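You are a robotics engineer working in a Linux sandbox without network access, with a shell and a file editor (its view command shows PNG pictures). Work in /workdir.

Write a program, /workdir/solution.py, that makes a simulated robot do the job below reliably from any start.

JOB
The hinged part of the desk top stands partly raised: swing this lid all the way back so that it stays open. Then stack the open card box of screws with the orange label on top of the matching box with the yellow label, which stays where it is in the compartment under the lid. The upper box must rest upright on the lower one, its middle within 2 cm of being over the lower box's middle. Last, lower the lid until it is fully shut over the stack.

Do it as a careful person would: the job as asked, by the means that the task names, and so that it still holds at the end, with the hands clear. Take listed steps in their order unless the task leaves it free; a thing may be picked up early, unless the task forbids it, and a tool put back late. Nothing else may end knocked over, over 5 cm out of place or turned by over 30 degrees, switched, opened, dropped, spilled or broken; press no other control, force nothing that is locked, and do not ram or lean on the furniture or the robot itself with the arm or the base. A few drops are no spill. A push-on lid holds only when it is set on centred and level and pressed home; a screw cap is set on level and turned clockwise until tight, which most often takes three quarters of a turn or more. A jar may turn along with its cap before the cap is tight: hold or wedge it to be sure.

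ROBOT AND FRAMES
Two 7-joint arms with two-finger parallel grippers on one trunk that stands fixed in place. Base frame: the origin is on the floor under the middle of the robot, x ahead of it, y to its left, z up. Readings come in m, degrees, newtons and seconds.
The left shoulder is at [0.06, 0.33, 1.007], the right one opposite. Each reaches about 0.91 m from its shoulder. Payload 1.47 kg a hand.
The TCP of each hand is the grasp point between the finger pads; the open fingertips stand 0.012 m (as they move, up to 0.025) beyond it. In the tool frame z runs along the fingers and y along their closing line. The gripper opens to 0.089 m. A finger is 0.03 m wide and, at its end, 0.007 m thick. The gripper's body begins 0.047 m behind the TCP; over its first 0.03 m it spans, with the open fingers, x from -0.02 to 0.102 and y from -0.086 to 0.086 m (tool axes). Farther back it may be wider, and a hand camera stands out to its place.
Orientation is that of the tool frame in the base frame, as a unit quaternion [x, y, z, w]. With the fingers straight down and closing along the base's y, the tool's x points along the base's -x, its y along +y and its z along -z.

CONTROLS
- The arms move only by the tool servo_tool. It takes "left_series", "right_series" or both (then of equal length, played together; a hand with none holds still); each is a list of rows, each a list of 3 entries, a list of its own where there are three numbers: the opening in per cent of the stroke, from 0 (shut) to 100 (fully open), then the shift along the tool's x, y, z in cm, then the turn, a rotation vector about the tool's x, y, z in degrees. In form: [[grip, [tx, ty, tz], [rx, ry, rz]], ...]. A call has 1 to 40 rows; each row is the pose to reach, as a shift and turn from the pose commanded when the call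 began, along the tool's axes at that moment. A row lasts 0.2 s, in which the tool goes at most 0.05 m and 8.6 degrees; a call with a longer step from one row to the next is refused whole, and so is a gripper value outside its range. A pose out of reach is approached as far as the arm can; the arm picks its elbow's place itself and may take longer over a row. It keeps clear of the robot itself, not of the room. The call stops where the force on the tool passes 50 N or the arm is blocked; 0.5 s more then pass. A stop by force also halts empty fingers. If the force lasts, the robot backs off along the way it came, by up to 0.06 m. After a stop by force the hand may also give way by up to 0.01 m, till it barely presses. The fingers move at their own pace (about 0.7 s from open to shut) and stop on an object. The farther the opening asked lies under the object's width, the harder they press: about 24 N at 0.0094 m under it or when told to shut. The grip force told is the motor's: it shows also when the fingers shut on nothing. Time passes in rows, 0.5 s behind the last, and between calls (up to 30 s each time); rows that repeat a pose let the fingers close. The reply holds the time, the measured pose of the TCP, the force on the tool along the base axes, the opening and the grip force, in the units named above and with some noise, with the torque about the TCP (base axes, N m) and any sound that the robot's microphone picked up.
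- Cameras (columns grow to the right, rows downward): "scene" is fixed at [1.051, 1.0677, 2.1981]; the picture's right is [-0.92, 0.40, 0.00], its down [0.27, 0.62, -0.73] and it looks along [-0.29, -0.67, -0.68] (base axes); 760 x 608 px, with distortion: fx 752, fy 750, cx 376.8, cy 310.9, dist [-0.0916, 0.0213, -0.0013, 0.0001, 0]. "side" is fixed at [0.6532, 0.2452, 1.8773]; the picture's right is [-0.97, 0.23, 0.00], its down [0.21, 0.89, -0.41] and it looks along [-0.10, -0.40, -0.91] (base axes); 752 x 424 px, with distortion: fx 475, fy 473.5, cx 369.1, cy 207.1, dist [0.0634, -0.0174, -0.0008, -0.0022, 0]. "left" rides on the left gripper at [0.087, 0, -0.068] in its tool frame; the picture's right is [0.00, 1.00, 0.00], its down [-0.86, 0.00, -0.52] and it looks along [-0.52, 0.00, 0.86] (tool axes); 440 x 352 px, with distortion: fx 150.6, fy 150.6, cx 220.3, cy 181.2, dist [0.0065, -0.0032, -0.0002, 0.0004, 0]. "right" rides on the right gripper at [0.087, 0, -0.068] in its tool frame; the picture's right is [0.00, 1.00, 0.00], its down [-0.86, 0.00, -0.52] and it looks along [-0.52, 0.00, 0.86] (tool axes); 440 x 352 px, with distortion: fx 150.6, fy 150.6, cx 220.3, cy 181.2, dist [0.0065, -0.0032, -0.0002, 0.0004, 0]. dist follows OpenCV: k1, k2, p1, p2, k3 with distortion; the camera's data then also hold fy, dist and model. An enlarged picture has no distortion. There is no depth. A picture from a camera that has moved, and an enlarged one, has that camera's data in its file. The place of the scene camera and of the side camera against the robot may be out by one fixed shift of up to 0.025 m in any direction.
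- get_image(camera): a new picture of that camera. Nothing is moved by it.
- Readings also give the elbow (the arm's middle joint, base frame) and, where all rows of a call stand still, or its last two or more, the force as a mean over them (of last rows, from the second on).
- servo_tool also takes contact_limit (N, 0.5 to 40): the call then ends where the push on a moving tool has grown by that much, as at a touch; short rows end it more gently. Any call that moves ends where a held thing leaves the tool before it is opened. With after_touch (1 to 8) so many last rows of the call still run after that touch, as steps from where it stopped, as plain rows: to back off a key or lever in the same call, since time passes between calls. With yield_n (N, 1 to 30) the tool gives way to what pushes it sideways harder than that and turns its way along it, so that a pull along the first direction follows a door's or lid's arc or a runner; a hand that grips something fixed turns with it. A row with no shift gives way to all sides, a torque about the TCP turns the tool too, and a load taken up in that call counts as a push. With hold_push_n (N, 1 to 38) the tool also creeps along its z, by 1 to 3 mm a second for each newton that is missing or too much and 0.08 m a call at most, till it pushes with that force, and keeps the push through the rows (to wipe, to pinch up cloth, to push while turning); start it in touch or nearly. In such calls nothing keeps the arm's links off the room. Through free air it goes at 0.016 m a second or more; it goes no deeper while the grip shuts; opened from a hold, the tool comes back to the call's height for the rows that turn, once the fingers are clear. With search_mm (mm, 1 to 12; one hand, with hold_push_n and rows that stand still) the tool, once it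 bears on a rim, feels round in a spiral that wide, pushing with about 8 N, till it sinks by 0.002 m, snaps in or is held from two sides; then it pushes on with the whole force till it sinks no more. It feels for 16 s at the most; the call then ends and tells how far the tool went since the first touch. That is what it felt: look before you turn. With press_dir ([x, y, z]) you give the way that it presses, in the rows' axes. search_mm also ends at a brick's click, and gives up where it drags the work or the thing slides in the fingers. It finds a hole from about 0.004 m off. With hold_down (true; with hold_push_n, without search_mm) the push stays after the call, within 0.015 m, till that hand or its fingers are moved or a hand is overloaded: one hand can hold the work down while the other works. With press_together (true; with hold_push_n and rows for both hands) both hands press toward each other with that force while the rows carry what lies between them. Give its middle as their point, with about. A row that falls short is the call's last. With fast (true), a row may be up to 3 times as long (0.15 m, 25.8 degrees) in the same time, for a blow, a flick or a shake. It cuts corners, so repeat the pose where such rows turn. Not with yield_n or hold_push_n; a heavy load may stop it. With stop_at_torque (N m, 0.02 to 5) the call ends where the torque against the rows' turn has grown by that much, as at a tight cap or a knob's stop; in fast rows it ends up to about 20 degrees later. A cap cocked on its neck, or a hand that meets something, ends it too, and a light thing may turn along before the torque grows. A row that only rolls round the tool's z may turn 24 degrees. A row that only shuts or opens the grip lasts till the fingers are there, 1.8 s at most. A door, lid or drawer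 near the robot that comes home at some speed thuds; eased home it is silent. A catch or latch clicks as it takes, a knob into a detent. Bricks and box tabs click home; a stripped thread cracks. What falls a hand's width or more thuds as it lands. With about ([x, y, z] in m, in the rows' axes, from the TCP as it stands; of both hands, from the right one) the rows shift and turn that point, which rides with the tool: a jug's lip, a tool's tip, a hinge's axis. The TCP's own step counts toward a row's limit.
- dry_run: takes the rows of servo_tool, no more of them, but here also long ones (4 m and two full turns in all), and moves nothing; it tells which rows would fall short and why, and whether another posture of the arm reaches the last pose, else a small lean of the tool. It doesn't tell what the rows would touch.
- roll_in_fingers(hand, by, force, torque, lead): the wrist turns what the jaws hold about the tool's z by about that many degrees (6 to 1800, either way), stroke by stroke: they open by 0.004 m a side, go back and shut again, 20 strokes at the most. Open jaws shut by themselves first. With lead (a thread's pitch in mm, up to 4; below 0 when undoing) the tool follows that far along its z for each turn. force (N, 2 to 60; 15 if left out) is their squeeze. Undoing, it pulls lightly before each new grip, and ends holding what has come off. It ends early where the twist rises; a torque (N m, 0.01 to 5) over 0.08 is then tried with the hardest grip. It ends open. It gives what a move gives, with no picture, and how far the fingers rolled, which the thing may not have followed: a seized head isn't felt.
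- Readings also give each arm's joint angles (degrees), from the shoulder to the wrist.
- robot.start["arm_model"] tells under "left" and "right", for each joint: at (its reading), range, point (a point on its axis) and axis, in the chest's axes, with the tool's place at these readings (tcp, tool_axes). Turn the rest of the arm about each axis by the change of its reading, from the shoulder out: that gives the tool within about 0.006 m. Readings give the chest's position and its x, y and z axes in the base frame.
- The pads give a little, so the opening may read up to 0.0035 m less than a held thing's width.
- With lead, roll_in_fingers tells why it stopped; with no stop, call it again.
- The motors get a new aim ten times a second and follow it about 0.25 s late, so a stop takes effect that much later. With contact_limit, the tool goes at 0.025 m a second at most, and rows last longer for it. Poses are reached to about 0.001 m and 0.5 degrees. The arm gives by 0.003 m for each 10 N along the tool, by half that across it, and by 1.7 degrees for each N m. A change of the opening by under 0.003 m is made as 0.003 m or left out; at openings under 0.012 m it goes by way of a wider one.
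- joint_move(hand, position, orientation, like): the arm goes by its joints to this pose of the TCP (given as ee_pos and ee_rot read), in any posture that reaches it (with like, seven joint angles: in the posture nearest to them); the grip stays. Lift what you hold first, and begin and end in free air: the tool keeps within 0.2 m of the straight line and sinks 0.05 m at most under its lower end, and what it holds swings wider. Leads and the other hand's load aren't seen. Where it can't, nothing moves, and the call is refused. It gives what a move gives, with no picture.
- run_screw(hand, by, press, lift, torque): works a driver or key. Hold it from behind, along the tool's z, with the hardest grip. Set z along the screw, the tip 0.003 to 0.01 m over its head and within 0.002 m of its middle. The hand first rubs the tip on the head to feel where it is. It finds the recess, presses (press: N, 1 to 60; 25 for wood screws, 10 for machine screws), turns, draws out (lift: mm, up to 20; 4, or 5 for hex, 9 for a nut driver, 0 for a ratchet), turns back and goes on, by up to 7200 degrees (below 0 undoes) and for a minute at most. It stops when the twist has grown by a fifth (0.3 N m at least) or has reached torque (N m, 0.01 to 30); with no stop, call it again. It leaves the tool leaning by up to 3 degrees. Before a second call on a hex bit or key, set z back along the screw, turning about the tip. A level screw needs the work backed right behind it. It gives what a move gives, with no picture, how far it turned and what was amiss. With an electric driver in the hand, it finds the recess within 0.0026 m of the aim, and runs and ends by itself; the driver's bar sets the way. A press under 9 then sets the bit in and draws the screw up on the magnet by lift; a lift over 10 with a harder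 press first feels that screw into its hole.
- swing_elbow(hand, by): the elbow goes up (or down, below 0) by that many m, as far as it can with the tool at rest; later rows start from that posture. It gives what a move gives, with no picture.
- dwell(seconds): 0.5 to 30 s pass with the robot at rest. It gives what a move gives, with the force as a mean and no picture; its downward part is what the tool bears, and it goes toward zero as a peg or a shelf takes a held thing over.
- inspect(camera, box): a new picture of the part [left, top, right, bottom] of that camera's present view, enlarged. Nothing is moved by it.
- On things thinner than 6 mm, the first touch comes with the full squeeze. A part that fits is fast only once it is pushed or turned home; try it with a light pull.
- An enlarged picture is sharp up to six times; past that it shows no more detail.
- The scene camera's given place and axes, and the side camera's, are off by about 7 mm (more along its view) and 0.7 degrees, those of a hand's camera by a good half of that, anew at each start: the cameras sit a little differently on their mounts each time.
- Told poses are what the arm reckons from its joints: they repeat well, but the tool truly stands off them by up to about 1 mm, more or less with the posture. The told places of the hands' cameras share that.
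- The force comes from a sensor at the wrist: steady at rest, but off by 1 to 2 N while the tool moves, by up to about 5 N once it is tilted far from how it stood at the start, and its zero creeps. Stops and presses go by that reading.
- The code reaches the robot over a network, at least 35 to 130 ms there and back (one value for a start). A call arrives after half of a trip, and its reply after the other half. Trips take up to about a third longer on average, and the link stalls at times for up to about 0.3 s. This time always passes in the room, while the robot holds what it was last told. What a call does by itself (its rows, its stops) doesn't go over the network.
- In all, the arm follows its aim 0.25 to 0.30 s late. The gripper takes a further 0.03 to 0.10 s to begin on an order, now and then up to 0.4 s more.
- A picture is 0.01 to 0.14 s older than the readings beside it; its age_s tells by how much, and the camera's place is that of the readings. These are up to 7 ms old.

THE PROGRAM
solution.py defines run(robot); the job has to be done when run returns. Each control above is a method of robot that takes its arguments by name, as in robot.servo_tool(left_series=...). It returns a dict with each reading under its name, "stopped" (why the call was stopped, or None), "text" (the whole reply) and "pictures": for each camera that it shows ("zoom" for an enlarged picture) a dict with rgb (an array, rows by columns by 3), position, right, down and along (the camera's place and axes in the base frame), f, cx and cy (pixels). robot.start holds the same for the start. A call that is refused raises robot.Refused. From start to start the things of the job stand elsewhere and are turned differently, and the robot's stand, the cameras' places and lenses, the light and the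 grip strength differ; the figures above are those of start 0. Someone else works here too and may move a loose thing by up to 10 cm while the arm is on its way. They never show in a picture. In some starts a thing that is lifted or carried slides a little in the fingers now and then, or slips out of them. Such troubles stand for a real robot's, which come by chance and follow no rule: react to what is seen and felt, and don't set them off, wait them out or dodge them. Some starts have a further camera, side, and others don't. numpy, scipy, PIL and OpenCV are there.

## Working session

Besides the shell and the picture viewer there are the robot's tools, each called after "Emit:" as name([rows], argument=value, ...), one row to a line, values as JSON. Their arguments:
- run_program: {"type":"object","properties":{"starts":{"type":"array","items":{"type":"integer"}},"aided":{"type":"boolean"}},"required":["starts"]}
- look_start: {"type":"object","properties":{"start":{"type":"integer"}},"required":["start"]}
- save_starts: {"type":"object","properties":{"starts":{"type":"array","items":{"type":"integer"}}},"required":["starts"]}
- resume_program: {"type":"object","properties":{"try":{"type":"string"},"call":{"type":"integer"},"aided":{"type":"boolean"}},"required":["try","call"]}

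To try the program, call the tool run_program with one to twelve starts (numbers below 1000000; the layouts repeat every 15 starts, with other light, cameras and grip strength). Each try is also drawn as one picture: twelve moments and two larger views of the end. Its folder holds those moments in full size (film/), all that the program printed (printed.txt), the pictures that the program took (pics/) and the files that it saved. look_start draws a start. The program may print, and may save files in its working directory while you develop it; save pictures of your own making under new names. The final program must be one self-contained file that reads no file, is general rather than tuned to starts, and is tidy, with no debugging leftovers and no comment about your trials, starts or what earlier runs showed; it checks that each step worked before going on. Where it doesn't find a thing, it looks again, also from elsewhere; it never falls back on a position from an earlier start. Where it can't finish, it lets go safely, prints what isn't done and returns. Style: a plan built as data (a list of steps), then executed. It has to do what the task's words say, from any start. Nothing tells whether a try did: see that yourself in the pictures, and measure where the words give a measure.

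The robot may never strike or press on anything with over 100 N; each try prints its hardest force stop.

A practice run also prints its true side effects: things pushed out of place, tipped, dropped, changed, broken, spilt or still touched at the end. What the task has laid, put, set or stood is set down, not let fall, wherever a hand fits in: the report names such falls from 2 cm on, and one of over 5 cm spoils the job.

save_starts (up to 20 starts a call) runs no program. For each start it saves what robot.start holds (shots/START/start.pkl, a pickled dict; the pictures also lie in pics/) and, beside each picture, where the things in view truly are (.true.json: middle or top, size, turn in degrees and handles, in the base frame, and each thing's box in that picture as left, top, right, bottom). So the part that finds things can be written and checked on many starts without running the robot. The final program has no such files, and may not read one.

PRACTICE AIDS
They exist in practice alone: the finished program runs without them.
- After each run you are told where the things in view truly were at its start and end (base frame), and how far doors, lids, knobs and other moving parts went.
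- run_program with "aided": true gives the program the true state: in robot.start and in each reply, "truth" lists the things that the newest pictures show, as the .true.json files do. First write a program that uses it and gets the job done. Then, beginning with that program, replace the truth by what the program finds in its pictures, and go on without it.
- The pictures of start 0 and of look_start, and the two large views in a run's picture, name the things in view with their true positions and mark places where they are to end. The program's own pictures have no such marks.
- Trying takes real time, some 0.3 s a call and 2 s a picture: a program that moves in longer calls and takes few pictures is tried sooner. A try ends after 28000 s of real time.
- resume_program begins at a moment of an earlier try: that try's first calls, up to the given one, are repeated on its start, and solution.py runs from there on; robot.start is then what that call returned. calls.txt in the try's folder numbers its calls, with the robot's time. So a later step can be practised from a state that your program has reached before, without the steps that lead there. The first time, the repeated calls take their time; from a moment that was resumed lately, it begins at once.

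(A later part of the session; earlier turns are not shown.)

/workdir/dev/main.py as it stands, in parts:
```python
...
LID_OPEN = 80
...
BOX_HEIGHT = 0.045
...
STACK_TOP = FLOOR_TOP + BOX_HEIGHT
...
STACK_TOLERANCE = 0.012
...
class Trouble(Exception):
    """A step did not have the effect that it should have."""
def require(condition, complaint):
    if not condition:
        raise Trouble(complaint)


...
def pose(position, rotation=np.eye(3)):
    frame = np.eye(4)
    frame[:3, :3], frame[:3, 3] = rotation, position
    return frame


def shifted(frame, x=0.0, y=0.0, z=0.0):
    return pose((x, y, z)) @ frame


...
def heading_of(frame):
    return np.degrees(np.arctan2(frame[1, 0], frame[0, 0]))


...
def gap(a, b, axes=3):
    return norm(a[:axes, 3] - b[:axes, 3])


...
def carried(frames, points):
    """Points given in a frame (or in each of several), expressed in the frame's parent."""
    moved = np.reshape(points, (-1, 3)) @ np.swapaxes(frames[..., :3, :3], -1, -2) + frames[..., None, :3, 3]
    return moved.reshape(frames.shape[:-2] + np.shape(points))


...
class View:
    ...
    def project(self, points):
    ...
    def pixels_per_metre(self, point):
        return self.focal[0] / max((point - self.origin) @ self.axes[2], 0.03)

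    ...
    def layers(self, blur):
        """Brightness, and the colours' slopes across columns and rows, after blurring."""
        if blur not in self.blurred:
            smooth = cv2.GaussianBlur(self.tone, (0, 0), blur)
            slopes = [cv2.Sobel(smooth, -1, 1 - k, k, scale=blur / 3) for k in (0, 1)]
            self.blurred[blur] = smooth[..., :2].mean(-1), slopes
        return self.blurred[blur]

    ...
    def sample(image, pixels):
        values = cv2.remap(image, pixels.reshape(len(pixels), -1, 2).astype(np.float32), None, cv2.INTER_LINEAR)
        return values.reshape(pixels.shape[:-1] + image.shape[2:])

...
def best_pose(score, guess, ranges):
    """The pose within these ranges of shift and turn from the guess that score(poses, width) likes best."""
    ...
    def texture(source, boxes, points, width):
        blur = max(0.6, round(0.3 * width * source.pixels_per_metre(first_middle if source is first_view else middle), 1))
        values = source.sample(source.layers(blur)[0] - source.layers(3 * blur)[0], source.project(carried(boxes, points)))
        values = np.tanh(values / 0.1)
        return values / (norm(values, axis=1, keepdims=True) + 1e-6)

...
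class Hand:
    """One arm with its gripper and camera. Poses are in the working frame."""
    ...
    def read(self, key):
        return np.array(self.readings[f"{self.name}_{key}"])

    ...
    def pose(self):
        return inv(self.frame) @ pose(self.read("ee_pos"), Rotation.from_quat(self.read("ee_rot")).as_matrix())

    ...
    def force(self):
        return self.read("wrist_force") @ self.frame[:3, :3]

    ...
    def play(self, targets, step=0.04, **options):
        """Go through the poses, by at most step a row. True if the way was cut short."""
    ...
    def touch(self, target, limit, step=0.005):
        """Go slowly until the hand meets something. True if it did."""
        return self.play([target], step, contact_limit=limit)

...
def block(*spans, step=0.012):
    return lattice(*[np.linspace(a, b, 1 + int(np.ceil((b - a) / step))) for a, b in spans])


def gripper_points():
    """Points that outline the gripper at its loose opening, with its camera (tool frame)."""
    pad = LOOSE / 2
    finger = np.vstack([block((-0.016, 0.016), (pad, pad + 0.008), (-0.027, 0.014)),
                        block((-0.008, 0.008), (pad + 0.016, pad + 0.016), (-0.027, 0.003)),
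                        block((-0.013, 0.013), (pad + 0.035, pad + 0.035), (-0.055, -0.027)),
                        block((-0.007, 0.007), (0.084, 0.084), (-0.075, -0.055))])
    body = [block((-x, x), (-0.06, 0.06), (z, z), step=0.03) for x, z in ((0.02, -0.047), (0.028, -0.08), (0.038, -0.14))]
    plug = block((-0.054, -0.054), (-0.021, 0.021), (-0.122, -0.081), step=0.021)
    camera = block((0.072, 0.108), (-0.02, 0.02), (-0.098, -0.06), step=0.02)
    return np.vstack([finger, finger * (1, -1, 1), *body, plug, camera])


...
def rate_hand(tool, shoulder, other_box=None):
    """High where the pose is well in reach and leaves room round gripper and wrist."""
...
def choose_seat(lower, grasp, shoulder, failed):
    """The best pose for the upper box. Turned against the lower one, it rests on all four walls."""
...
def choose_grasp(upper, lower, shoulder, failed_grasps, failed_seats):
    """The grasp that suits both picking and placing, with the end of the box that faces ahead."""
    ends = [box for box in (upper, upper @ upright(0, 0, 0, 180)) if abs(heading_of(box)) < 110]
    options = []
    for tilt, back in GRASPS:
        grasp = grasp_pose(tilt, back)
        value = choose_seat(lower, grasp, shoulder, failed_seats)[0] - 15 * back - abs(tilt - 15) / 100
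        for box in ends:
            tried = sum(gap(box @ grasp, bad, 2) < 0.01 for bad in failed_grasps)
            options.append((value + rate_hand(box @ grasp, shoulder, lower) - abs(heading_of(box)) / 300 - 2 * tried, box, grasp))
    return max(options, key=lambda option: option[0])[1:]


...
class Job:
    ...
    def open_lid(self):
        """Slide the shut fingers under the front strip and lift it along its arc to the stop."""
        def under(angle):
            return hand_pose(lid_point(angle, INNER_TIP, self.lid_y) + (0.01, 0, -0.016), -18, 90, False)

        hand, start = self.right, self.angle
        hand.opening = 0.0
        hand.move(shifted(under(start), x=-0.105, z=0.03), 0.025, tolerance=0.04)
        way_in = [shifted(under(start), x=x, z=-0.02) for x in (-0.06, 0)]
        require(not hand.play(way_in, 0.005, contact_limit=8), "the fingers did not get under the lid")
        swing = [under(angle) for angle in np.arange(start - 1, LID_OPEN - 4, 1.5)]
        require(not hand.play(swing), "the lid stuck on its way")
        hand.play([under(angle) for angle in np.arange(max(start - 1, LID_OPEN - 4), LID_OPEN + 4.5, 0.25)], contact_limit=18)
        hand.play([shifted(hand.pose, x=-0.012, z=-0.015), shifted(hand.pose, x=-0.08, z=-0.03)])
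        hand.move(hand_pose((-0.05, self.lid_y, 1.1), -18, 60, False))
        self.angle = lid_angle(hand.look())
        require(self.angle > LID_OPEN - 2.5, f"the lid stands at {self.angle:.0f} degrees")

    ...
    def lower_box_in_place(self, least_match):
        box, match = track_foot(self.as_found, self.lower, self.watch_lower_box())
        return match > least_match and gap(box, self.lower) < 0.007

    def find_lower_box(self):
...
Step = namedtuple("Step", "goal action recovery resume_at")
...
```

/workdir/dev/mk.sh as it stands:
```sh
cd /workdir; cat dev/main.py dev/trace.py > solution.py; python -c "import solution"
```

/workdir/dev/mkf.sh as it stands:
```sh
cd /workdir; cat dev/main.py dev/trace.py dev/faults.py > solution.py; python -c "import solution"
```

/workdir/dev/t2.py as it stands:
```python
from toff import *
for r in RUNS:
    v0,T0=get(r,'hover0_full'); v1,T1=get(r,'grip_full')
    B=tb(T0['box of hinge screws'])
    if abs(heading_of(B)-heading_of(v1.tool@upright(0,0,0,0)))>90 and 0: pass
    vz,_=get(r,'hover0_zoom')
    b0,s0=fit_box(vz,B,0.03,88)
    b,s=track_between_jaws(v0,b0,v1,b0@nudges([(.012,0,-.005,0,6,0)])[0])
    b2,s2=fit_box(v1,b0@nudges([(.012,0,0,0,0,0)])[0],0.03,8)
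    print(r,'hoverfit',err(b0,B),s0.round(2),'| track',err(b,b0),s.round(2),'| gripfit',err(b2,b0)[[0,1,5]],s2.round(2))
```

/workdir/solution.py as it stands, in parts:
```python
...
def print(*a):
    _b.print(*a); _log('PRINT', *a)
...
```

```bash
cd /workdir && python -m pyflakes dev/main.py 2>&1 | head; awk 'length>120{print FILENAME": "FNR": "length}' dev/main.py; sed -n '/^def rim_probes/,/^def likely_boxes/p' dev/main.py; sed -n '/    # The boxes$/,$p' dev/main.py
```

```text
python3.13: No module named pyflakes
dev/main.py: 339: 122
dev/main.py: 340: 123
dev/main.py: 486: 122
dev/main.py: 546: 130
dev/main.py: 620: 126
dev/main.py: 744: 123
dev/main.py: 783: 127
dev/main.py: 834: 134
def rim_probes(width):
    """Points just inside, on and just outside a box's rim: (side, place, 3, xyz)."""
    probes = np.full((4, 10, 3, 3), BOX_HEIGHT)
    for side, (axis, sign) in zip(probes, itertools.product((0, 1), (1, -1))):
        side[..., axis] = sign * (RIM[axis] + np.array([-width, 0, width]))
        side[..., 1 - axis] = np.linspace(-0.85, 0.85, 10)[:, None] * RIM[1 - axis]
    return probes


def rim_score(view, boxes, width):
    """For each box pose, how much the rim shows as a thin light line."""
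    scale = view.pixels_per_metre(carried(boxes[0], (0, 0, BOX_HEIGHT)))
    pixels = view.project(carried(boxes, rim_probes(max(width, 1.3 / scale))))
    light = view.layers(max(0.5, round(width * scale / 1.5) / 2))[0]
    inner, on, outer = np.moveaxis(view.sample(light, pixels), -1, 0)
    ridge = on - (inner + outer) / 2 + np.minimum(on - np.maximum(inner, outer), 0) / 2
    return (np.tanh(ridge / 0.15) * view.shows(pixels).all(-1)).mean((-2, -1))


def best_pose(score, guess, ranges):
    """The pose within these ranges of shift and turn from the guess that score(poses, width) likes best."""
    steps = np.array([0.003] * 3 + [4] * 3) * (np.array(ranges) > 0)
    rows = lattice(*[spread(half, step) if step else [0] for half, step in zip(ranges, steps)])
    rough = np.concatenate([score(guess @ nudges(part), 0.005) for part in np.array_split(rows, len(rows) // 1000 + 1)])
    fits = [climb(lambda near: score(guess @ nudges(near), 0.0022), start, steps / 2)
            for start in rows[np.argsort(-rough)[:8]]]
    row, value = max(fits, key=lambda fit: fit[1])
    return guess @ nudges([row])[0], value


def fit_box(view, guess):
    """The upright box near the guess, and how clearly its rim shows."""
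    return best_pose(lambda boxes, width: rim_score(view, boxes, width), guess, (0.033, 0.033, 0, 0, 0, 88))


def track(parts, ranges, first_view, first_box, view, guess):
    """Where a box is now, by matching the look of these parts of it with an earlier picture."""
    parts = [part[first_view.shows(first_view.project(carried(first_box, part)))] for part in parts]
    require(all(len(part) for part in parts), "the box is out of the picture")

    def texture(source, boxes, points, width):
        blur = max(0.6, round(0.3 * width * source.pixels_per_metre(first_middle if source is first_view else middle), 1))
        values = source.sample(source.layers(blur)[0] - source.layers(3 * blur)[0], source.project(carried(boxes, points)))
        values = np.tanh(values / 0.1)
        return values / (norm(values, axis=1, keepdims=True) + 1e-6)

    def score(boxes, width):
        return np.mean([texture(view, boxes, part, width) @ texture(first_view, first_box[None], part, width)[0]
                        for part in parts], 0)

    first_middle, middle = (carried(box, (0, 0, BOX_HEIGHT / 2)) for box in (first_box, guess))
    return best_pose(score, guess, ranges)


def track_between_jaws(first_view, first_box, view, guess):
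    """Follow the screws and the rim of a box that can only slide and tip between the jaws."""
    screws = lattice(spread(0.045, 0.003), spread(0.027, 0.003), [0.008])
    rim = rim_probes(0.003)[:, :, :2].reshape(-1, 3)
    return track([screws, rim], (0.024, 0.003, 0.021, 0, 24, 0), first_view, first_box, view, guess)


def track_foot(first_view, box, view):
    """Follow the near half of a box's foot, which still shows when another box is on top."""
    foot = lattice(*[spread(half + 0.01, 0.002) for half in RIM], [0])
    near_half = foot[foot @ carried(inv(box), view.origin) > 0]
    return track([near_half], (0.03, 0.03, 0, 0, 0, 0), first_view, box, view, box)


def holds_screws(view, box):
    """Card walls, and steel inside."""
    card = np.median(view.warmth(carried(box, rim_probes(0.002)[:, :, 0])))
    opening = lattice(*[np.linspace(-half, half, 30) for half in RIM - 0.003], [BOX_HEIGHT])
    steel = (view.warmth(carried(box, opening)) < card / 2).mean()
    return card > 0.38 and 0.02 < steel < 0.6


def likely_boxes(view, area, level):
    # The boxes

    def box_near(self, view, guess, least_clarity):
        """The box of screws, if the left camera shows one within 3 cm of the guess."""
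        close = self.left.zoom(view, guess)
        box, clarity = fit_box(close, guess)
        return box if clarity > least_clarity and holds_screws(close, box) else None

    def search(self, lookouts):
        """The boxes of screws that show from one lookout after the other."""
        self.clear_boxes()
        for lookout in lookouts:
            self.left.move(lookout.pose, tolerance=0.1)
            view = self.left.look()
            for guess in likely_boxes(view, lookout.area, lookout.level)[:3]:
                box = self.box_near(view, guess, 0.66)
                if box is not None:
                    yield box

    def take_watch(self):
        self.right.swing(WATCH_POSE, NATURAL_POSTURE)

    def watch_lower_box(self):
        return self.right.zoom(self.right.look(), self.lower, 0.1)

    def lower_box_in_place(self, least_match):
        box, match = track_foot(self.as_found, self.lower, self.watch_lower_box())
        return match > least_match and gap(box, self.lower) < 0.007

    def find_lower_box(self):
        known = self.lower is not None
        if known and self.lower_box_in_place(0.8):
            return
        boxes = self.search(Lookout(at, INSIDE, FLOOR_TOP) for at in OVER_INSIDE)
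        box = min(boxes, key=lambda box: gap(box, self.lower), default=None) if known else next(boxes, None)
        if box is None:
            require(known and self.lower_box_in_place(0.3), "no box of screws shows in the compartment")
        else:
            self.lower = box
            self.as_found = self.watch_lower_box()

    def find_upper_box(self):
        lookouts = [Lookout(at, BENCH, BENCH_TOP) for at in OVER_BENCH]
        lookouts += [Lookout(at, INSIDE, level) for at in OVER_INSIDE for level in (STACK_TOP, FLOOR_TOP)]
        self.upper = next((box for box in self.search(lookouts) if gap(box, self.lower) > 0.04), None)
        require(self.upper is not None, "the box to be stacked does not show upright anywhere")

    def held_box(self):
        """Where the box is now, as it may have slid in the fingers."""
        hand = self.left
        require(hand.holds_box(), "the box is not in the fingers")
        box, match = track_between_jaws(*self.as_gripped, hand.look(), hand.pose @ inv(self.grasp))
        if match > 0.35:
            self.grasp = inv(box) @ hand.pose
        return hand.pose @ inv(self.grasp)

    def pick_up(self):
        hand = self.left
        self.upper, self.grasp = choose_grasp(self.upper, self.lower, self.shoulder, self.failed_grasps, self.failed_seats)
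        hover = shifted(self.upper @ self.grasp, z=0.065)
        hand.move(shifted(hover, z=max(0.0, CARRY_HEIGHT + 0.08 - hover[2, 3])))
        hand.move(hover, 0.02)
        from_above = hand.look()
        box = self.box_near(from_above, self.upper, 0.35)
        require(box is not None and gap(box, self.upper) < 0.015 and turn_between(box, self.upper) < 10,
                "the box is no longer where it stood")
        self.upper = box
        hand.move(shifted(box @ self.grasp, z=0.055), 0.02)
        if hand.touch(box @ self.grasp, 6):
            self.failed_grasps.append(box @ self.grasp)
            raise Trouble("the fingers met something on their way down")
        between, match = track_between_jaws(from_above, box, hand.look(), box)
        require(match > 0.3 and gap(between, box, 2) < 0.008, "the box does not stand between the fingers")
        if self.bench_spot is None or box[2, 3] > STACK_TOP + 0.01:
            self.bench_spot = box
        hand.set_opening(HOLD)
        require(hand.holds_box(), "the fingers did not close on the box")
        self.as_gripped = hand.look(), hand.pose @ inv(self.grasp)
        hand.move(shifted(hand.pose, z=0.02), 0.008)
        self.held_box()

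    def carry_over(self, spot):
        hand = self.left
        hand.move(shifted(hand.pose, z=CARRY_HEIGHT - (hand.pose @ inv(self.grasp))[2, 3]), 0.015)
        hand.move(shifted(spot, z=CARRY_HEIGHT - spot[2, 3]) @ self.grasp, 0.02)
        self.held_box()

    def carry(self):
        _, self.seat = choose_seat(self.lower, self.grasp, self.shoulder, self.failed_seats)
        self.carry_over(self.seat)
        require(self.lower_box_in_place(0.55), "the lower box is no longer where it stood")

    def lower_onto(self, seat):
        """Bring the held box down until it is borne. Returns where it then is."""
        hand = self.left
        hand.move(shifted(seat, z=0.03) @ self.grasp, 0.015)
        self.held_box()
        felt = hand.touch(shifted(seat, z=0.015) @ self.grasp, 3) or hand.touch(shifted(seat, z=-0.012) @ self.grasp, 3, 0.002)
        box = self.held_box()
        require(felt, "nothing bears the box")
        return box

    def let_go(self):
        self.left.set_opening(LOOSE)
        self.left.move(shifted(self.left.pose, z=0.15), 0.02, tolerance=0.05)
        self.left.opening = OPEN

    def set_on_stack(self):
        box = self.lower_onto(self.seat)
        if abs(box[2, 3] - STACK_TOP) > 0.008 or gap(box, self.seat, 2) > STACK_TOLERANCE:
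            self.failed_seats.append(self.seat)
            raise Trouble("the box did not come down on the lower one")
        require(self.lower_box_in_place(0.25), "the lower box is no longer where it stood")
        self.let_go()
        self.upper = self.seat

    def check_stack(self):
        box = self.box_near(self.left.look(), self.seat, 0.5)
        require(box is not None, "no level box shows on top of the lower one")
        self.upper = box
        require(gap(box, self.lower, 2) < STACK_TOLERANCE, "the upper box stands off the middle")

    def clear_boxes(self):
        """Put a held box back on the bench, and raise the left hand clear."""
        hand = self.left
        if hand.holds_box():
            self.carry_over(self.bench_spot)
            self.lower_onto(self.bench_spot)
            self.let_go()
        if hand.pose[2, 3] < 0.87:
            hand.opening = max(hand.opening, LOOSE)
            hand.move(shifted(hand.pose, z=0.9 - hand.pose[2, 3]), 0.02, tolerance=0.05)
        hand.opening = OPEN

    def clear_hands(self):
        self.clear_boxes()
        self.left.move(LEFT_REST, tolerance=0.05)
        self.right.swing(self.lid_lookout(), LID_POSTURE)


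Step = namedtuple("Step", "goal action recovery resume_at")


def make_plan(job):
    """Each step, what makes things safe if it fails, and the step to go on from after that."""
    return [
        Step("find the desk", job.find_desk, None, "find the desk"),
        Step("swing the lid back", job.open_lid, job.leave_lid, "swing the lid back"),
        Step("point the right camera at the compartment", job.take_watch, job.leave_lid, "point the right camera at the compartment"),
        Step("find the lower box", job.find_lower_box, job.clear_boxes, "find the lower box"),
        Step("find the upper box", job.find_upper_box, job.clear_boxes, "find the upper box"),
        Step("pick up the upper box", job.pick_up, job.clear_boxes, "find the upper box"),
        Step("carry it over the lower box", job.carry, job.clear_boxes, "find the lower box"),
        Step("set it on the lower box", job.set_on_stack, job.clear_boxes, "find the lower box"),
        Step("confirm the stack", job.check_stack, job.clear_boxes, "find the upper box"),
        Step("take the hands out of the lid's way", job.clear_hands, None, "take the hands out of the lid's way"),
        Step("draw the lid forward", job.draw_lid_forward, job.leave_lid, "draw the lid forward"),
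        Step("ease the lid shut", job.ease_lid_shut, job.leave_lid, "draw the lid forward"),
    ]


def attempt(robot, goal, action):
    try:
        action()
    except (Trouble, robot.Refused) as trouble:
        print(f"Could not {goal}: {trouble}.")
        return False
    return True


def run(robot):
    plan = make_plan(Job(robot))
    goals = [step.goal for step in plan]
    failures = Counter()
    index = 0
    while index < len(plan):
        step = plan[index]
        if attempt(robot, step.goal, step.action):
            index += 1
            continue
        if step.recovery:
            attempt(robot, "get clear", step.recovery)
        failures[step.goal] += 1
        if failures[step.goal] == TRIES:
            print("Not done: " + "; ".join(goals[index:]) + ".")
            return
        index = goals.index(step.resume_at)
    print("The boxes are stacked and the lid is shut.")
```

```bash
cd /workdir && python - <<'E'
s=open('dev/main.py').read()
def rep(a,b):
    global s
    assert s.count(a)==1,(s.count(a),a); s=s.replace(a,b)
a=s.index('    def texture(source, boxes, points, width):'); b=s.index('def track_between_jaws')
s=s[:a]+'''    def texture(source, about, boxes, points, width):
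        scale = source.pixels_per_metre(carried(about, (0, 0, BOX_HEIGHT / 2)))
        blur = max(0.6, round(0.3 * width * scale, 1))
        detail = source.layers(blur)[0] - source.layers(3 * blur)[0]
        values = np.tanh(source.sample(detail, source.project(carried(boxes, points))) / 0.1)
        return values / (norm(values, axis=1, keepdims=True) + 1e-6)

    def score(boxes, width):
        return np.mean([texture(view, guess, boxes, part, width)
                        @ texture(first_view, first_box, first_box[None], part, width)[0] for part in parts], 0)

    return best_pose(score, guess, ranges)


'''+s[b:]
rep('''        if abs(box[2, 3] - STACK_TOP) > 0.008 or gap(box, self.seat, 2) > STACK_TOLERANCE:
            self.failed_seats.append(self.seat)
            raise Trouble("the box did not come down on the lower one")
        require(self.lower_box_in_place(0.25), "the lower box is no longer where it stood")
''','''        seated = abs(box[2, 3] - STACK_TOP) < 0.008 and gap(box, self.seat, 2) < STACK_TOLERANCE
        if not (seated and self.lower_box_in_place(0.25)):
            self.failed_seats.append(self.seat)
            raise Trouble("the box did not come down on the middle of the lower one")
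''')
rep('''    body = [block((-x, x), (-0.06, 0.06), (z, z), step=0.03) for x, z in ((0.02, -0.047), (0.028, -0.08), (0.038, -0.14))]
''','''    body = [block((-x, x), (-0.06, 0.06), (z, z), step=0.03)
            for x, z in ((0.02, -0.047), (0.028, -0.08), (0.038, -0.14))]
''')
rep('''            options.append((value + rate_hand(box @ grasp, shoulder, lower) - abs(heading_of(box)) / 300 - 2 * tried, box, grasp))
''','''            picking = rate_hand(box @ grasp, shoulder, lower) - abs(heading_of(box)) / 300 - 2 * tried
            options.append((placing + picking, box, grasp))
''')
rep("        value = choose_seat(lower, grasp, shoulder, failed_seats)[0]","        placing = choose_seat(lower, grasp, shoulder, failed_seats)[0]")
rep('''        hand.play([under(angle) for angle in np.arange(max(start - 1, LID_OPEN - 4), LID_OPEN + 4.5, 0.25)], contact_limit=18)
''','''        to_the_stop = np.arange(max(start - 1, LID_OPEN - 4), LID_OPEN + 4.5, 0.25)
        hand.play([under(angle) for angle in to_the_stop], contact_limit=18)
''')
rep('''        self.upper, self.grasp = choose_grasp(self.upper, self.lower, self.shoulder, self.failed_grasps, self.failed_seats)
''','''        self.upper, self.grasp = choose_grasp(self.upper, self.lower, self.shoulder,
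                                              self.failed_grasps, self.failed_seats)
''')
rep('''        felt = hand.touch(shifted(seat, z=0.015) @ self.grasp, 3) or hand.touch(shifted(seat, z=-0.012) @ self.grasp, 3, 0.002)
''','''        felt = (hand.touch(shifted(seat, z=0.015) @ self.grasp, 3)
                or hand.touch(shifted(seat, z=-0.012) @ self.grasp, 3, 0.002))
''')
rep('''Step("point the right camera at the compartment", job.take_watch, job.leave_lid, "point the right camera at the compartment")''',
    '''Step("watch the compartment", job.take_watch, job.leave_lid, "watch the compartment")''')
rep('''    def lower_box_in_place(self, least_match):
''','''    def lower_box_in_place(self, least_match):
        """By the right camera. The more the box is hidden and shaded, the less of a match is to be had."""
''')
rep('''    def find_lower_box(self):
''','''    def find_lower_box(self):
        """Once known, it is the box nearest to where it stood, unless the other box now hides it."""
''')
open('solution.py','w').write(s); open('dev/main.py','w').write(s)
E
python - <<'E'
import ast,re
s=open('/workdir/solution.py').read(); t=ast.parse(s)
names=[n.name for n in ast.walk(t) if isinstance(n,(ast.FunctionDef,ast.ClassDef))]+re.findall(r'^([A-Z_]+) =',s,re.M)
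print('unused:',[n for n in names if len(re.findall(r'\b'+n+r'\b',s))<2 and n not in('run','__init__')])
print('long:',[i for i,l in enumerate(s.split('\n'),1) if len(l)>120], len(s.split('\n')), 'open(' in s)
E
python -c "import solution"; md5sum solution.py; cd dev && python t2.py 2>&1 | tail -1; python toff.py | grep touch | head -3
```

```text
unused: ['tilt_of']
long: [] 881 False
c6391e725661efb327ac165e0c94a8c8  solution.py
TypeError: fit_box() takes 2 positional arguments but 4 were given
touch 004_start8 tilt 15 0 vs truth [ 0.4  0.2  0.8 -0.3 -0.  -0. ] vs rigid [0.1 0.6 0. ] 0.79 0.6
touch 007_start0 tilt 40 2 vs truth [-0.8  0.6 -0.2  0.   1.8  0.2] vs rigid [-1.  -5.7  1.5] 0.69 0.8
touch 007_start1 tilt 15 0 vs truth [-0.5  0.4 -0.5 -0.1  0.1 -0.7] vs rigid [-0.1 -0.5  0. ] 0.84 0.7
```

Emit:
run_program(starts=[2010,2011,2012,2013,2014,2015,2016,2017,2018,2019,2020,2021])

```text
start 2010: the program ran to its end; ended at 164 s after 83 calls; force stops 0; side effects: none; picture: runs/016_start2010/film.png
truly, at the start (base frame, m): hinged desk lid middle [0.863, -0.28, 0.916], turned to 38.0 degrees (shut 0.0, open 80.0); box of hinge screws middle [0.737, 0.116, 0.772], turned -90.0 degrees; box of wood screws middle [0.732, -0.054, 0.622], turned 40.0 degrees
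truly, at the end (base frame, m): hinged desk lid middle [0.8, -0.28, 0.729], turned to -0.0 degrees (shut 0.0, open 80.0); box of hinge screws middle [0.733, -0.054, 0.667], turned -70.0 degrees; box of wood screws middle [0.732, -0.054, 0.622], turned 40.0 degrees; pencil middle [0.72, 0.355, 0.754], turned 3.0 degrees; cross screwdriver middle [0.73, 0.44, 0.765], turned -10.0 degrees; steel dish middle [0.88, 0.3, 0.77], turned -90.0 degrees; wide heat-shrink sleeve middle [0.883, 0.483, 0.757], turned -92.0 degrees; wide heat-shrink sleeve middle [0.897, 0.479, 0.757], turned -90.0 degrees; sanding block middle [0.89, 0.13, 0.765], turned -85.0 degrees
truly, parts that move: hinged desk lid turns from 0 (shut) to 80 (open) degrees: 38 at the start, -0 to 80 on the way, -0 at the end; lid stay tube turns from -5 (shut) to 60 (open) degrees: 14.8 at the start, -0.1 to 14.8 on the way, -0.1 at the end; lid stay rod slides from -5 (shut) to 160 (open) mm: 119.4 at the start, -0.1 to 119.4 on the way, -0.1 at the end
The boxes are stacked and the lid is shut.

start 2011: the program ran to its end; ended at 160 s after 81 calls; force stops 0; side effects: none; picture: runs/016_start2011/film.png
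truly, at the start (base frame, m): hinged desk lid middle [0.763, -0.18, 0.916], turned to 38.0 degrees (shut 0.0, open 80.0); box of hinge screws middle [0.622, 0.183, 0.772], turned -90.0 degrees; box of wood screws middle [0.669, -0.067, 0.622], turned 51.0 degrees
truly, at the end (base frame, m): hinged desk lid middle [0.7, -0.18, 0.729], turned to -0.0 degrees (shut 0.0, open 80.0); box of hinge screws middle [0.668, -0.064, 0.667], turned -94.0 degrees; box of wood screws middle [0.669, -0.067, 0.622], turned 51.0 degrees; pencil middle [0.62, 0.455, 0.754], turned 3.0 degrees; cross screwdriver middle [0.63, 0.54, 0.765], turned -10.0 degrees; steel dish middle [0.78, 0.4, 0.77], turned -90.0 degrees; sanding block middle [0.79, 0.23, 0.765], turned -85.0 degrees
truly, parts that move: hinged desk lid turns from 0 (shut) to 80 (open) degrees: 38 at the start, -0 to 80 on the way, -0 at the end; lid stay tube turns from -5 (shut) to 60 (open) degrees: 14.8 at the start, -0.1 to 14.8 on the way, -0.1 at the end; lid stay rod slides from -5 (shut) to 160 (open) mm: 119.4 at the start, -0.1 to 119.4 on the way, -0.1 at the end
The boxes are stacked and the lid is shut.

start 2012: the program ran to its end; ended at 164 s after 81 calls; force stops 0; side effects: none; picture: runs/016_start2012/film.png
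truly, at the start (base frame, m): hinged desk lid middle [0.813, -0.23, 0.916], turned to 38.0 degrees (shut 0.0, open 80.0); box of hinge screws middle [0.637, 0.26, 0.772], turned -90.0 degrees; box of wood screws middle [0.618, -0.015, 0.622], turned 139.0 degrees
truly, at the end (base frame, m): hinged desk lid middle [0.75, -0.23, 0.729], turned to -0.0 degrees (shut 0.0, open 80.0); box of hinge screws middle [0.619, -0.014, 0.667], turned 175.0 degrees; box of wood screws middle [0.618, -0.015, 0.622], turned 139.0 degrees; pencil middle [0.67, 0.405, 0.754], turned 3.0 degrees; cross screwdriver middle [0.68, 0.49, 0.765], turned -10.0 degrees; steel dish middle [0.83, 0.35, 0.77], turned -90.0 degrees
truly, parts that move: hinged desk lid turns from 0 (shut) to 80 (open) degrees: 38 at the start, -0 to 80 on the way, -0 at the end; lid stay tube turns from -5 (shut) to 60 (open) degrees: 14.8 at the start, -0.1 to 14.8 on the way, -0.1 at the end; lid stay rod slides from -5 (shut) to 160 (open) mm: 119.4 at the start, -0.1 to 119.4 on the way, -0.1 at the end
The boxes are stacked and the lid is shut.

start 2013: the program ran to its end; ended at 163 s after 81 calls; force stops 0; side effects: none; picture: runs/016_start2013/film.png
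truly, at the start (base frame, m): hinged desk lid middle [0.813, -0.23, 0.916], turned to 38.0 degrees (shut 0.0, open 80.0); box of hinge screws middle [0.609, 0.188, 0.772], turned -90.0 degrees; box of wood screws middle [0.669, -0.127, 0.622], turned -61.0 degrees
truly, at the end (base frame, m): hinged desk lid middle [0.75, -0.23, 0.729], turned to -0.0 degrees (shut 0.0, open 80.0); box of hinge screws middle [0.667, -0.125, 0.667], turned -110.0 degrees; box of wood screws middle [0.669, -0.127, 0.622], turned -61.0 degrees; pencil middle [0.67, 0.405, 0.754], turned 3.0 degrees; cross screwdriver middle [0.68, 0.49, 0.765], turned -10.0 degrees; steel dish middle [0.83, 0.35, 0.77], turned -90.0 degrees; wooden stick middle [0.61, 0.66, 0.752], turned -76.0 degrees; sanding block middle [0.84, 0.18, 0.765], turned -85.0 degrees
truly, parts that move: hinged desk lid turns from 0 (shut) to 80 (open) degrees: 38 at the start, -0 to 80 on the way, -0 at the end; lid stay tube turns from -5 (shut) to 60 (open) degrees: 14.8 at the start, -0.1 to 14.8 on the way, -0.1 at the end; lid stay rod slides from -5 (shut) to 160 (open) mm: 119.4 at the start, -0.1 to 119.4 on the way, -0.1 at the end
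The boxes are stacked and the lid is shut.

start 2014: the program ran to its end; ended at 160 s after 81 calls; force stops 0; side effects: none; picture: runs/016_start2014/film.png
truly, at the start (base frame, m): hinged desk lid middle [0.813, -0.23, 0.916], turned to 38.0 degrees (shut 0.0, open 80.0); box of hinge screws middle [0.681, 0.27, 0.772], turned -90.0 degrees; box of wood screws middle [0.746, -0.082, 0.622], turned -44.0 degrees
truly, at the end (base frame, m): hinged desk lid middle [0.75, -0.23, 0.729], turned to -0.0 degrees (shut 0.0, open 80.0); box of hinge screws middle [0.743, -0.08, 0.667], turned -109.0 degrees; box of wood screws middle [0.746, -0.082, 0.622], turned -44.0 degrees; pencil middle [0.67, 0.405, 0.754], turned 3.0 degrees; steel dish middle [0.83, 0.35, 0.77], turned -90.0 degrees; sanding block middle [0.84, 0.18, 0.765], turned -85.0 degrees
truly, parts that move: hinged desk lid turns from 0 (shut) to 80 (open) degrees: 38 at the start, -0 to 80 on the way, -0 at the end; lid stay tube turns from -5 (shut) to 60 (open) degrees: 14.8 at the start, -0.1 to 14.8 on the way, -0.1 at the end; lid stay rod slides from -5 (shut) to 160 (open) mm: 119.4 at the start, -0.1 to 119.4 on the way, -0.1 at the end
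The boxes are stacked and the lid is shut.

start 2015: the program ran to its end; ended at 162 s after 83 calls; force stops 0; side effects: none; picture: runs/016_start2015/film.png
truly, at the start (base frame, m): hinged desk lid middle [0.813, -0.13, 0.916], turned to 38.0 degrees (shut 0.0, open 80.0); box of hinge screws middle [0.637, 0.32, 0.772], turned -90.0 degrees; box of wood screws middle [0.698, 0.091, 0.622], turned 70.0 degrees
truly, at the end (base frame, m): hinged desk lid middle [0.75, -0.13, 0.729], turned to -0.0 degrees (shut 0.0, open 80.0); box of hinge screws middle [0.699, 0.093, 0.667], turned -55.0 degrees; box of wood screws middle [0.698, 0.091, 0.622], turned 70.0 degrees; pencil middle [0.67, 0.505, 0.754], turned 3.0 degrees; steel dish middle [0.83, 0.45, 0.77], turned -90.0 degrees; sanding block middle [0.84, 0.28, 0.765], turned -85.0 degrees
truly, parts that move: hinged desk lid turns from 0 (shut) to 80 (open) degrees: 38 at the start, -0 to 80 on the way, -0 at the end; lid stay tube turns from -5 (shut) to 60 (open) degrees: 14.8 at the start, 14.8 to 14.8 on the way, 14.8 at the end; lid stay rod slides from -5 (shut) to 160 (open) mm: 119.4 at the start, 119.4 to 119.4 on the way, 119.4 at the end
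The boxes are stacked and the lid is shut.

start 2016: the program ran to its end; ended at 168 s after 83 calls; force stops 0; side effects: none; picture: runs/016_start2016/film.png
truly, at the start (base frame, m): hinged desk lid middle [0.813, -0.23, 0.916], turned to 38.0 degrees (shut 0.0, open 80.0); box of hinge screws middle [0.631, 0.131, 0.772], turned -90.0 degrees; box of wood screws middle [0.722, -0.03, 0.622], turned -71.0 degrees
truly, at the end (base frame, m): hinged desk lid middle [0.75, -0.23, 0.729], turned to -0.0 degrees (shut 0.0, open 80.0); box of hinge screws middle [0.72, -0.03, 0.667], turned -110.0 degrees; box of wood screws middle [0.722, -0.03, 0.622], turned -71.0 degrees; pencil middle [0.67, 0.405, 0.754], turned 3.0 degrees; steel dish middle [0.83, 0.35, 0.77], turned -90.0 degrees; sanding block middle [0.84, 0.18, 0.765], turned -85.0 degrees
truly, parts that move: hinged desk lid turns from 0 (shut) to 80 (open) degrees: 38 at the start, -0 to 80 on the way, -0 at the end; lid stay tube turns from -5 (shut) to 60 (open) degrees: 14.8 at the start, -0.1 to 14.8 on the way, -0.1 at the end; lid stay rod slides from -5 (shut) to 160 (open) mm: 119.4 at the start, -0.1 to 119.4 on the way, -0.1 at the end
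The boxes are stacked and the lid is shut.

start 2017: the program ran to its end; ended at 163 s after 83 calls; force stops 0; side effects: none; picture: runs/016_start2017/film.png
truly, at the start (base frame, m): hinged desk lid middle [0.763, -0.18, 0.916], turned to 38.0 degrees (shut 0.0, open 80.0); box of hinge screws middle [0.544, 0.311, 0.772], turned -90.0 degrees; box of wood screws middle [0.602, -0.061, 0.622], turned -101.0 degrees
truly, at the end (base frame, m): hinged desk lid middle [0.7, -0.18, 0.729], turned to -0.0 degrees (shut 0.0, open 80.0); box of hinge screws middle [0.603, -0.059, 0.667], turned -134.0 degrees; box of wood screws middle [0.602, -0.061, 0.622], turned -102.0 degrees; pencil middle [0.62, 0.455, 0.754], turned 3.0 degrees; cross screwdriver middle [0.63, 0.54, 0.765], turned -10.0 degrees; steel dish middle [0.78, 0.4, 0.77], turned -90.0 degrees; wooden stick middle [0.56, 0.71, 0.752], turned -76.0 degrees; sanding block middle [0.79, 0.23, 0.765], turned -85.0 degrees
truly, parts that move: hinged desk lid turns from 0 (shut) to 80 (open) degrees: 38 at the start, -0 to 80 on the way, -0 at the end; lid stay tube turns from -5 (shut) to 60 (open) degrees: 14.8 at the start, -0.1 to 14.8 on the way, -0.1 at the end; lid stay rod slides from -5 (shut) to 160 (open) mm: 119.4 at the start, -0.1 to 119.4 on the way, -0.1 at the end
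The boxes are stacked and the lid is shut.

start 2018: the program ran to its end; ended at 167 s after 81 calls; force stops 0; side effects: none; picture: runs/016_start2018/film.png
truly, at the start (base frame, m): hinged desk lid middle [0.713, -0.13, 0.916], turned to 38.0 degrees (shut 0.0, open 80.0); box of hinge screws middle [0.503, 0.232, 0.772], turned -90.0 degrees; box of wood screws middle [0.601, -0.016, 0.622], turned -167.0 degrees
truly, at the end (base frame, m): hinged desk lid middle [0.65, -0.13, 0.729], turned to -0.0 degrees (shut 0.0, open 80.0); box of hinge screws middle [0.6, -0.018, 0.667], turned -110.0 degrees; box of wood screws middle [0.601, -0.016, 0.622], turned -167.0 degrees; steel dish middle [0.73, 0.45, 0.77], turned -90.0 degrees; sanding block middle [0.74, 0.28, 0.765], turned -85.0 degrees
truly, parts that move: hinged desk lid turns from 0 (shut) to 80 (open) degrees: 38 at the start, -0 to 80 on the way, -0 at the end; lid stay tube turns from -5 (shut) to 60 (open) degrees: 14.8 at the start, -0.1 to 14.8 on the way, -0.1 at the end; lid stay rod slides from -5 (shut) to 160 (open) mm: 119.4 at the start, -0.1 to 119.4 on the way, -0.1 at the end
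The boxes are stacked and the lid is shut.

start 2019: the program ran to its end; ended at 171 s after 83 calls; force stops 0; side effects: none; picture: runs/016_start2019/film.png
truly, at the start (base frame, m): hinged desk lid middle [0.813, -0.28, 0.916], turned to 38.0 degrees (shut 0.0, open 80.0); box of hinge screws middle [0.633, 0.17, 0.772], turned -90.0 degrees; box of wood screws middle [0.613, -0.117, 0.622], turned -158.0 degrees
truly, at the end (base frame, m): hinged desk lid middle [0.75, -0.28, 0.729], turned to -0.0 degrees (shut 0.0, open 80.0); box of hinge screws middle [0.613, -0.117, 0.667], turned -110.0 degrees; box of wood screws middle [0.613, -0.117, 0.622], turned -158.0 degrees; steel dish middle [0.83, 0.3, 0.77], turned -90.0 degrees; sanding block middle [0.84, 0.13, 0.765], turned -85.0 degrees
truly, parts that move: hinged desk lid turns from 0 (shut) to 80 (open) degrees: 38 at the start, -0 to 80 on the way, -0 at the end; lid stay tube turns from -5 (shut) to 60 (open) degrees: 14.4 at the start, -0.1 to 14.8 on the way, -0.1 at the end; lid stay rod slides from -5 (shut) to 160 (open) mm: 119.4 at the start, -0.1 to 119.4 on the way, -0.1 at the end
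The boxes are stacked and the lid is shut.

start 2020: the program ran to its end; ended at 159 s after 81 calls; force stops 1, the hardest at 50 N; side effects: none; picture: runs/016_start2020/film.png
truly, at the start (base frame, m): hinged desk lid middle [0.863, -0.18, 0.916], turned to 38.0 degrees (shut 0.0, open 80.0); box of hinge screws middle [0.645, 0.236, 0.772], turned -90.0 degrees; box of wood screws middle [0.819, -0.033, 0.622], turned 24.0 degrees
truly, at the end (base frame, m): hinged desk lid middle [0.8, -0.18, 0.729], turned to -0.0 degrees (shut 0.0, open 80.0); box of hinge screws middle [0.82, -0.033, 0.667], turned -110.0 degrees; box of wood screws middle [0.819, -0.033, 0.622], turned 24.0 degrees; steel dish middle [0.88, 0.4, 0.77], turned -90.0 degrees; sanding block middle [0.89, 0.23, 0.765], turned -85.0 degrees
truly, parts that move: hinged desk lid turns from 0 (shut) to 80 (open) degrees: 38 at the start, -0 to 80 on the way, -0 at the end; lid stay tube turns from -5 (shut) to 60 (open) degrees: 14.8 at the start, 14.8 to 14.8 on the way, 14.8 at the end; lid stay rod slides from -5 (shut) to 160 (open) mm: 119.4 at the start, 119.4 to 119.4 on the way, 119.4 at the end
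The boxes are stacked and the lid is shut.

start 2021: the program ran to its end; ended at 169 s after 85 calls; force stops 0; side effects: none; picture: runs/016_start2021/film.png
truly, at the start (base frame, m): hinged desk lid middle [0.813, -0.23, 0.916], turned to 38.0 degrees (shut 0.0, open 80.0); box of hinge screws middle [0.693, 0.327, 0.772], turned -90.0 degrees; box of wood screws middle [0.632, -0.012, 0.622], turned 99.0 degrees
truly, at the end (base frame, m): hinged desk lid middle [0.75, -0.23, 0.729], turned to -0.0 degrees (shut 0.0, open 80.0); box of hinge screws middle [0.631, -0.014, 0.667], turned -25.0 degrees; box of wood screws middle [0.632, -0.012, 0.622], turned 99.0 degrees; pencil middle [0.67, 0.405, 0.754], turned 3.0 degrees; cross screwdriver middle [0.68, 0.49, 0.765], turned -10.0 degrees; steel dish middle [0.83, 0.35, 0.77], turned -90.0 degrees; wide heat-shrink sleeve middle [0.833, 0.532, 0.757], turned -92.0 degrees; wide heat-shrink sleeve middle [0.847, 0.528, 0.757], turned -90.0 degrees; sanding block middle [0.84, 0.18, 0.765], turned -85.0 degrees
truly, parts that move: hinged desk lid turns from 0 (shut) to 80 (open) degrees: 38 at the start, -0 to 80 on the way, -0 at the end; lid stay tube turns from -5 (shut) to 60 (open) degrees: 14.8 at the start, -0.1 to 14.8 on the way, -0.1 at the end; lid stay rod slides from -5 (shut) to 160 (open) mm: 119.4 at the start, -0.1 to 119.4 on the way, -0.1 at the end
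The boxes are stacked and the lid is shut.
```

```bash
cd /workdir && cp solution.py dev/final_v2.py && cat runs/016_start2020/printed.txt && awk '{printf "%s:%s:%s ", $1,$2,substr($4,1,5)}' runs/016_start2020/calls.txt; echo; sh dev/mk.sh
```

```text
The boxes are stacked and the lid is shut.
1:0.1:get_i 2:0.1:get_i 3:3.4:joint 4:4.4:servo 5:6.6:servo 6:6.6:get_i 7:6.8:get_i 8:19.5:servo 9:19.5:get_i 10:22.5:servo 11:28.3:servo 12:34.1:servo 13:40.5:servo 14:41.9:servo 15:44.3:servo 16:44.3:get_i 17:47.5:joint 18:48.5:servo 19:52.2:servo 20:52.3:get_i 21:55.9:inspe 22:56.3:get_i 23:56.3:inspe 24:58.5:servo 25:58.6:get_i 26:64.5:inspe 27:67.0:servo 28:68.2:servo 29:68.2:get_i 30:68.3:inspe 31:69.7:servo 32:72.5:servo 33:72.5:get_i 34:74.9:servo 35:74.9:get_i 36:76.3:servo 37:76.3:get_i 38:78.2:servo 39:82.4:servo 40:82.4:get_i 41:83.2:get_i 42:83.2:inspe 43:85.7:servo 44:85.7:get_i 45:87.7:servo 46:90.4:servo 47:90.4:get_i 48:91.3:get_i 49:91.3:inspe 50:93.0:servo 51:95.4:servo 52:95.5:get_i 53:95.5:inspe 54:97.5:servo 55:100.9:servo 56:103.5:joint 57:104.5:servo 58:106.5:servo 59:108.5:servo 60:111.8:servo 61:113.2:servo 62:115.8:servo 63:118.4:servo 64:121.0:servo 65:123.6:servo 66:124.8:servo 67:126.6:servo 68:126.6:get_i 69:128.8:servo 70:131.8:servo 71:133.4:servo 72:136.2:servo 73:139.2:servo 74:143.0:servo 75:147.4:servo 76:149.2:servo 77:151.2:servo 78:153.4:servo 79:156.3:servo 80:159.1:servo 81:159.2:get_i 
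```

Emit:
run_program(starts=[2020])

```text
start 2020: the program ran to its end; ended at 155 s after 81 calls; force stops 0; side effects: none; picture: runs/017_start2020/film.png
truly, at the start (base frame, m): hinged desk lid middle [0.863, -0.18, 0.916], turned to 38.0 degrees (shut 0.0, open 80.0); box of hinge screws middle [0.645, 0.236, 0.772], turned -90.0 degrees; box of wood screws middle [0.819, -0.033, 0.622], turned 24.0 degrees
truly, at the end (base frame, m): hinged desk lid middle [0.8, -0.18, 0.729], turned to -0.0 degrees (shut 0.0, open 80.0); box of hinge screws middle [0.82, -0.033, 0.667], turned -110.0 degrees; box of wood screws middle [0.819, -0.033, 0.622], turned 24.0 degrees; steel dish middle [0.88, 0.4, 0.77], turned -90.0 degrees; sanding block middle [0.89, 0.23, 0.765], turned -85.0 degrees
truly, parts that move: hinged desk lid turns from 0 (shut) to 80 (open) degrees: 38 at the start, -0 to 80 on the way, -0 at the end; lid stay tube turns from -5 (shut) to 60 (open) degrees: 14.8 at the start, 14.8 to 14.8 on the way, 14.8 at the end; lid stay rod slides from -5 (shut) to 160 (open) mm: 119.4 at the start, 119.4 to 119.4 on the way, 119.4 at the end
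The boxes are stacked and the lid is shut.
```

```bash
cd /workdir && paste <(awk '{print $1,$2-p,$4; p=$2}' runs/016_start2020/calls.txt) <(awk '{print $2-p; p=$2}' runs/017_start2020/calls.txt) | awk '$3=="servo_tool" && ($2-$4>0.25 || $4-$2>0.25)' | tr '\n' ';'; echo; grep -E "^ +(12|13|14|75|76|77|78|79) " runs/017_start2020/log.txt | cut -c1-200; cat > solution.py <<'E'
def run(robot):
    print([l[:400] for l in robot.start["text"].split("\n") if l.startswith(("stop", "right_ee_pos", "right_wrist_force", "time"))])
E
```

```text
8 12.7 servo_tool	10.3;14 1.4 servo_tool	2;15 2.4 servo_tool	3.2;27 2.5 servo_tool	2.2;45 2 servo_tool	2.3;
   12 servo r 31.5 n26 p [0.8401, -0.2992, 1.1914] F [-1.8, 0.7, -8.2] w 0.0 22.4 q [21, 28, -23, 77, -116, 20, -51] 
   13 servo r 38.0 n34 p [0.9055, -0.2998, 1.2224] F [-0.2, 1.9, -5.0] w 0.0 22.8 q [10, 45, -15, 50, -85, 17, -84] stopped in row 27 (right hand): the force on the tool changed by as much as was aske
   14 servo r 40.0 n3 p [0.8267, -0.2992, 1.1915] F [0.2, -0.4, 0.7] w 0.0 22.4 q [24, 25, -25, 81, -116, 20, -51] 
   75 servo r 143.6 n19 p [0.5494, -0.2915, 0.7109] F [-12.3, 0.1, 13.0] w 0.0 23.1 q [22, 31, -8, 134, -132, 36, -11] 
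   76 servo r 145.4 n6 p [0.5366, -0.2951, 0.8029] F [0.6, 0.1, 0.1] w 0.0 22.7 q [22, 12, -13, 140, -119, 25, -32] 
   77 servo r 147.4 n7 p [0.6363, -0.3019, 0.8265] F [0.1, 0.1, -0.1] w 0.0 22.8 q [2, 22, 1, 121, -38, 20, -118] 
   78 servo r 149.6 n8 p [0.6355, -0.3007, 0.7896] F [0.3, -0.1, 0.1] w 0.0 22.7 q [5, 26, -2, 120, -44, 15, -112] 
   79 servo r 152.5 n17 p [0.6358, -0.3011, 0.7782] F [0.6, 0.1, 0.2] w 0.0 23.1 q [5, 28, -4, 120, -45, 14, -110] stopped in row 12 (right hand): the force on the tool changed by as much as was asked
```

Emit:
resume_program(try="016_start2020", call=13)

```text
start 2020: the program ran to its end; ended at 41 s after 0 calls; force stops 1, the hardest at 50 N; side effects: desk lid is still touched; picture: runs/018_start2020/film.png
truly, at the start (base frame, m): hinged desk lid middle [0.863, -0.18, 0.916], turned to 38.0 degrees (shut 0.0, open 80.0); box of hinge screws middle [0.645, 0.236, 0.772], turned -90.0 degrees; box of wood screws middle [0.819, -0.033, 0.622], turned 24.0 degrees
truly, at the end (base frame, m): hinged desk lid middle [1.048, -0.18, 1.029], turned to 80.0 degrees (shut 0.0, open 80.0); box of hinge screws middle [0.645, 0.236, 0.772], turned -90.0 degrees; box of wood screws middle [0.819, -0.033, 0.622], turned 24.0 degrees
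truly, parts that move: hinged desk lid turns from 0 (shut) to 80 (open) degrees: 38 at the start, 38 to 80 on the way, 80 at the end
['time: 40.5', 'right_ee_pos: [0.9055, -0.2984, 1.2222]', 'right_wrist_force: [1.2, 2.1, -5.4]', 'stops so far: 1, the hardest at 50 N', 'stopped in row 28 (right hand): the force on the tool passed its limit at 50 N (the readings are from after the stop); the commanded pose is now the measured one']
```

```bash
cd /workdir && for f in runs/01[01345]_*/log.txt; do sed -n '/STEP swing/,/STEP \(point\|watch\)/p' $f | grep -o "n34.*stopped in row [0-9]*" | sed 's/.*row //' ; done | sort -n | uniq -c | tr '\n' ';'; cat > solution.py <<'E'
import sys; sys.path.insert(0,'/workdir/dev')
from main import *
def run(robot):
    h=Hand(robot,'right'); h.opening=0.0
    P=h.pose
    # circle about the hinge through the present TCP
    H=np.array([0.603+0.5,0,0.731])
    def at(d):
        R=Rotation.from_euler('y',d,degrees=True).as_matrix()
        return pose(H+R@(P[:3,3]-H),P[:3,:3])
    for d in np.arange(1,7.1,0.5):
        h.play([at(d-0.33),at(d-0.17),at(d)]); print(76+d,h.force.round(1))
        if np.linalg.norm(h.force)>28: break
E
```

```text
      2 27;      4 28;     14 29;     16 30;      1 31;
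```

Emit:
resume_program(try="016_start2020", call=12)

```text
start 2020: the program ran to its end; ended at 51 s after 13 calls; force stops 0; side effects: desk lid is still touched; picture: runs/019_start2020/film.png
truly, at the start (base frame, m): hinged desk lid middle [0.863, -0.18, 0.916], turned to 38.0 degrees (shut 0.0, open 80.0); box of hinge screws middle [0.645, 0.236, 0.772], turned -90.0 degrees; box of wood screws middle [0.819, -0.033, 0.622], turned 24.0 degrees
truly, at the end (base frame, m): hinged desk lid middle [1.045, -0.18, 1.029], turned to 79.4 degrees (shut 0.0, open 80.0); box of hinge screws middle [0.645, 0.236, 0.772], turned -90.0 degrees; box of wood screws middle [0.819, -0.033, 0.622], turned 24.0 degrees
truly, parts that move: hinged desk lid turns from 0 (shut) to 80 (open) degrees: 38 at the start, 38 to 79.4 on the way, 79.4 at the end
77.0 [ -0.5  -0.3 -10.2]
77.5 [ -0.6   0.1 -10.7]
78.0 [-0.8  0.3 -4.7]
78.5 [  2.2  -1.5 -14. ]
79.0 [  1.4  -1.1 -13.7]
79.5 [  0.5  -1.7 -13.4]
80.0 [  0.1  -2.5 -12.8]
80.5 [ -0.2  -2.7 -12.9]
81.0 [ 0.9 -2.2 -9.2]
81.5 [-2.9 -2.2 -9.6]
82.0 [ -2.3  -2.4 -10. ]
82.5 [ -2.6  -2.3 -10.4]
83.0 [ -2.2  -1.9 -11.5]
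```

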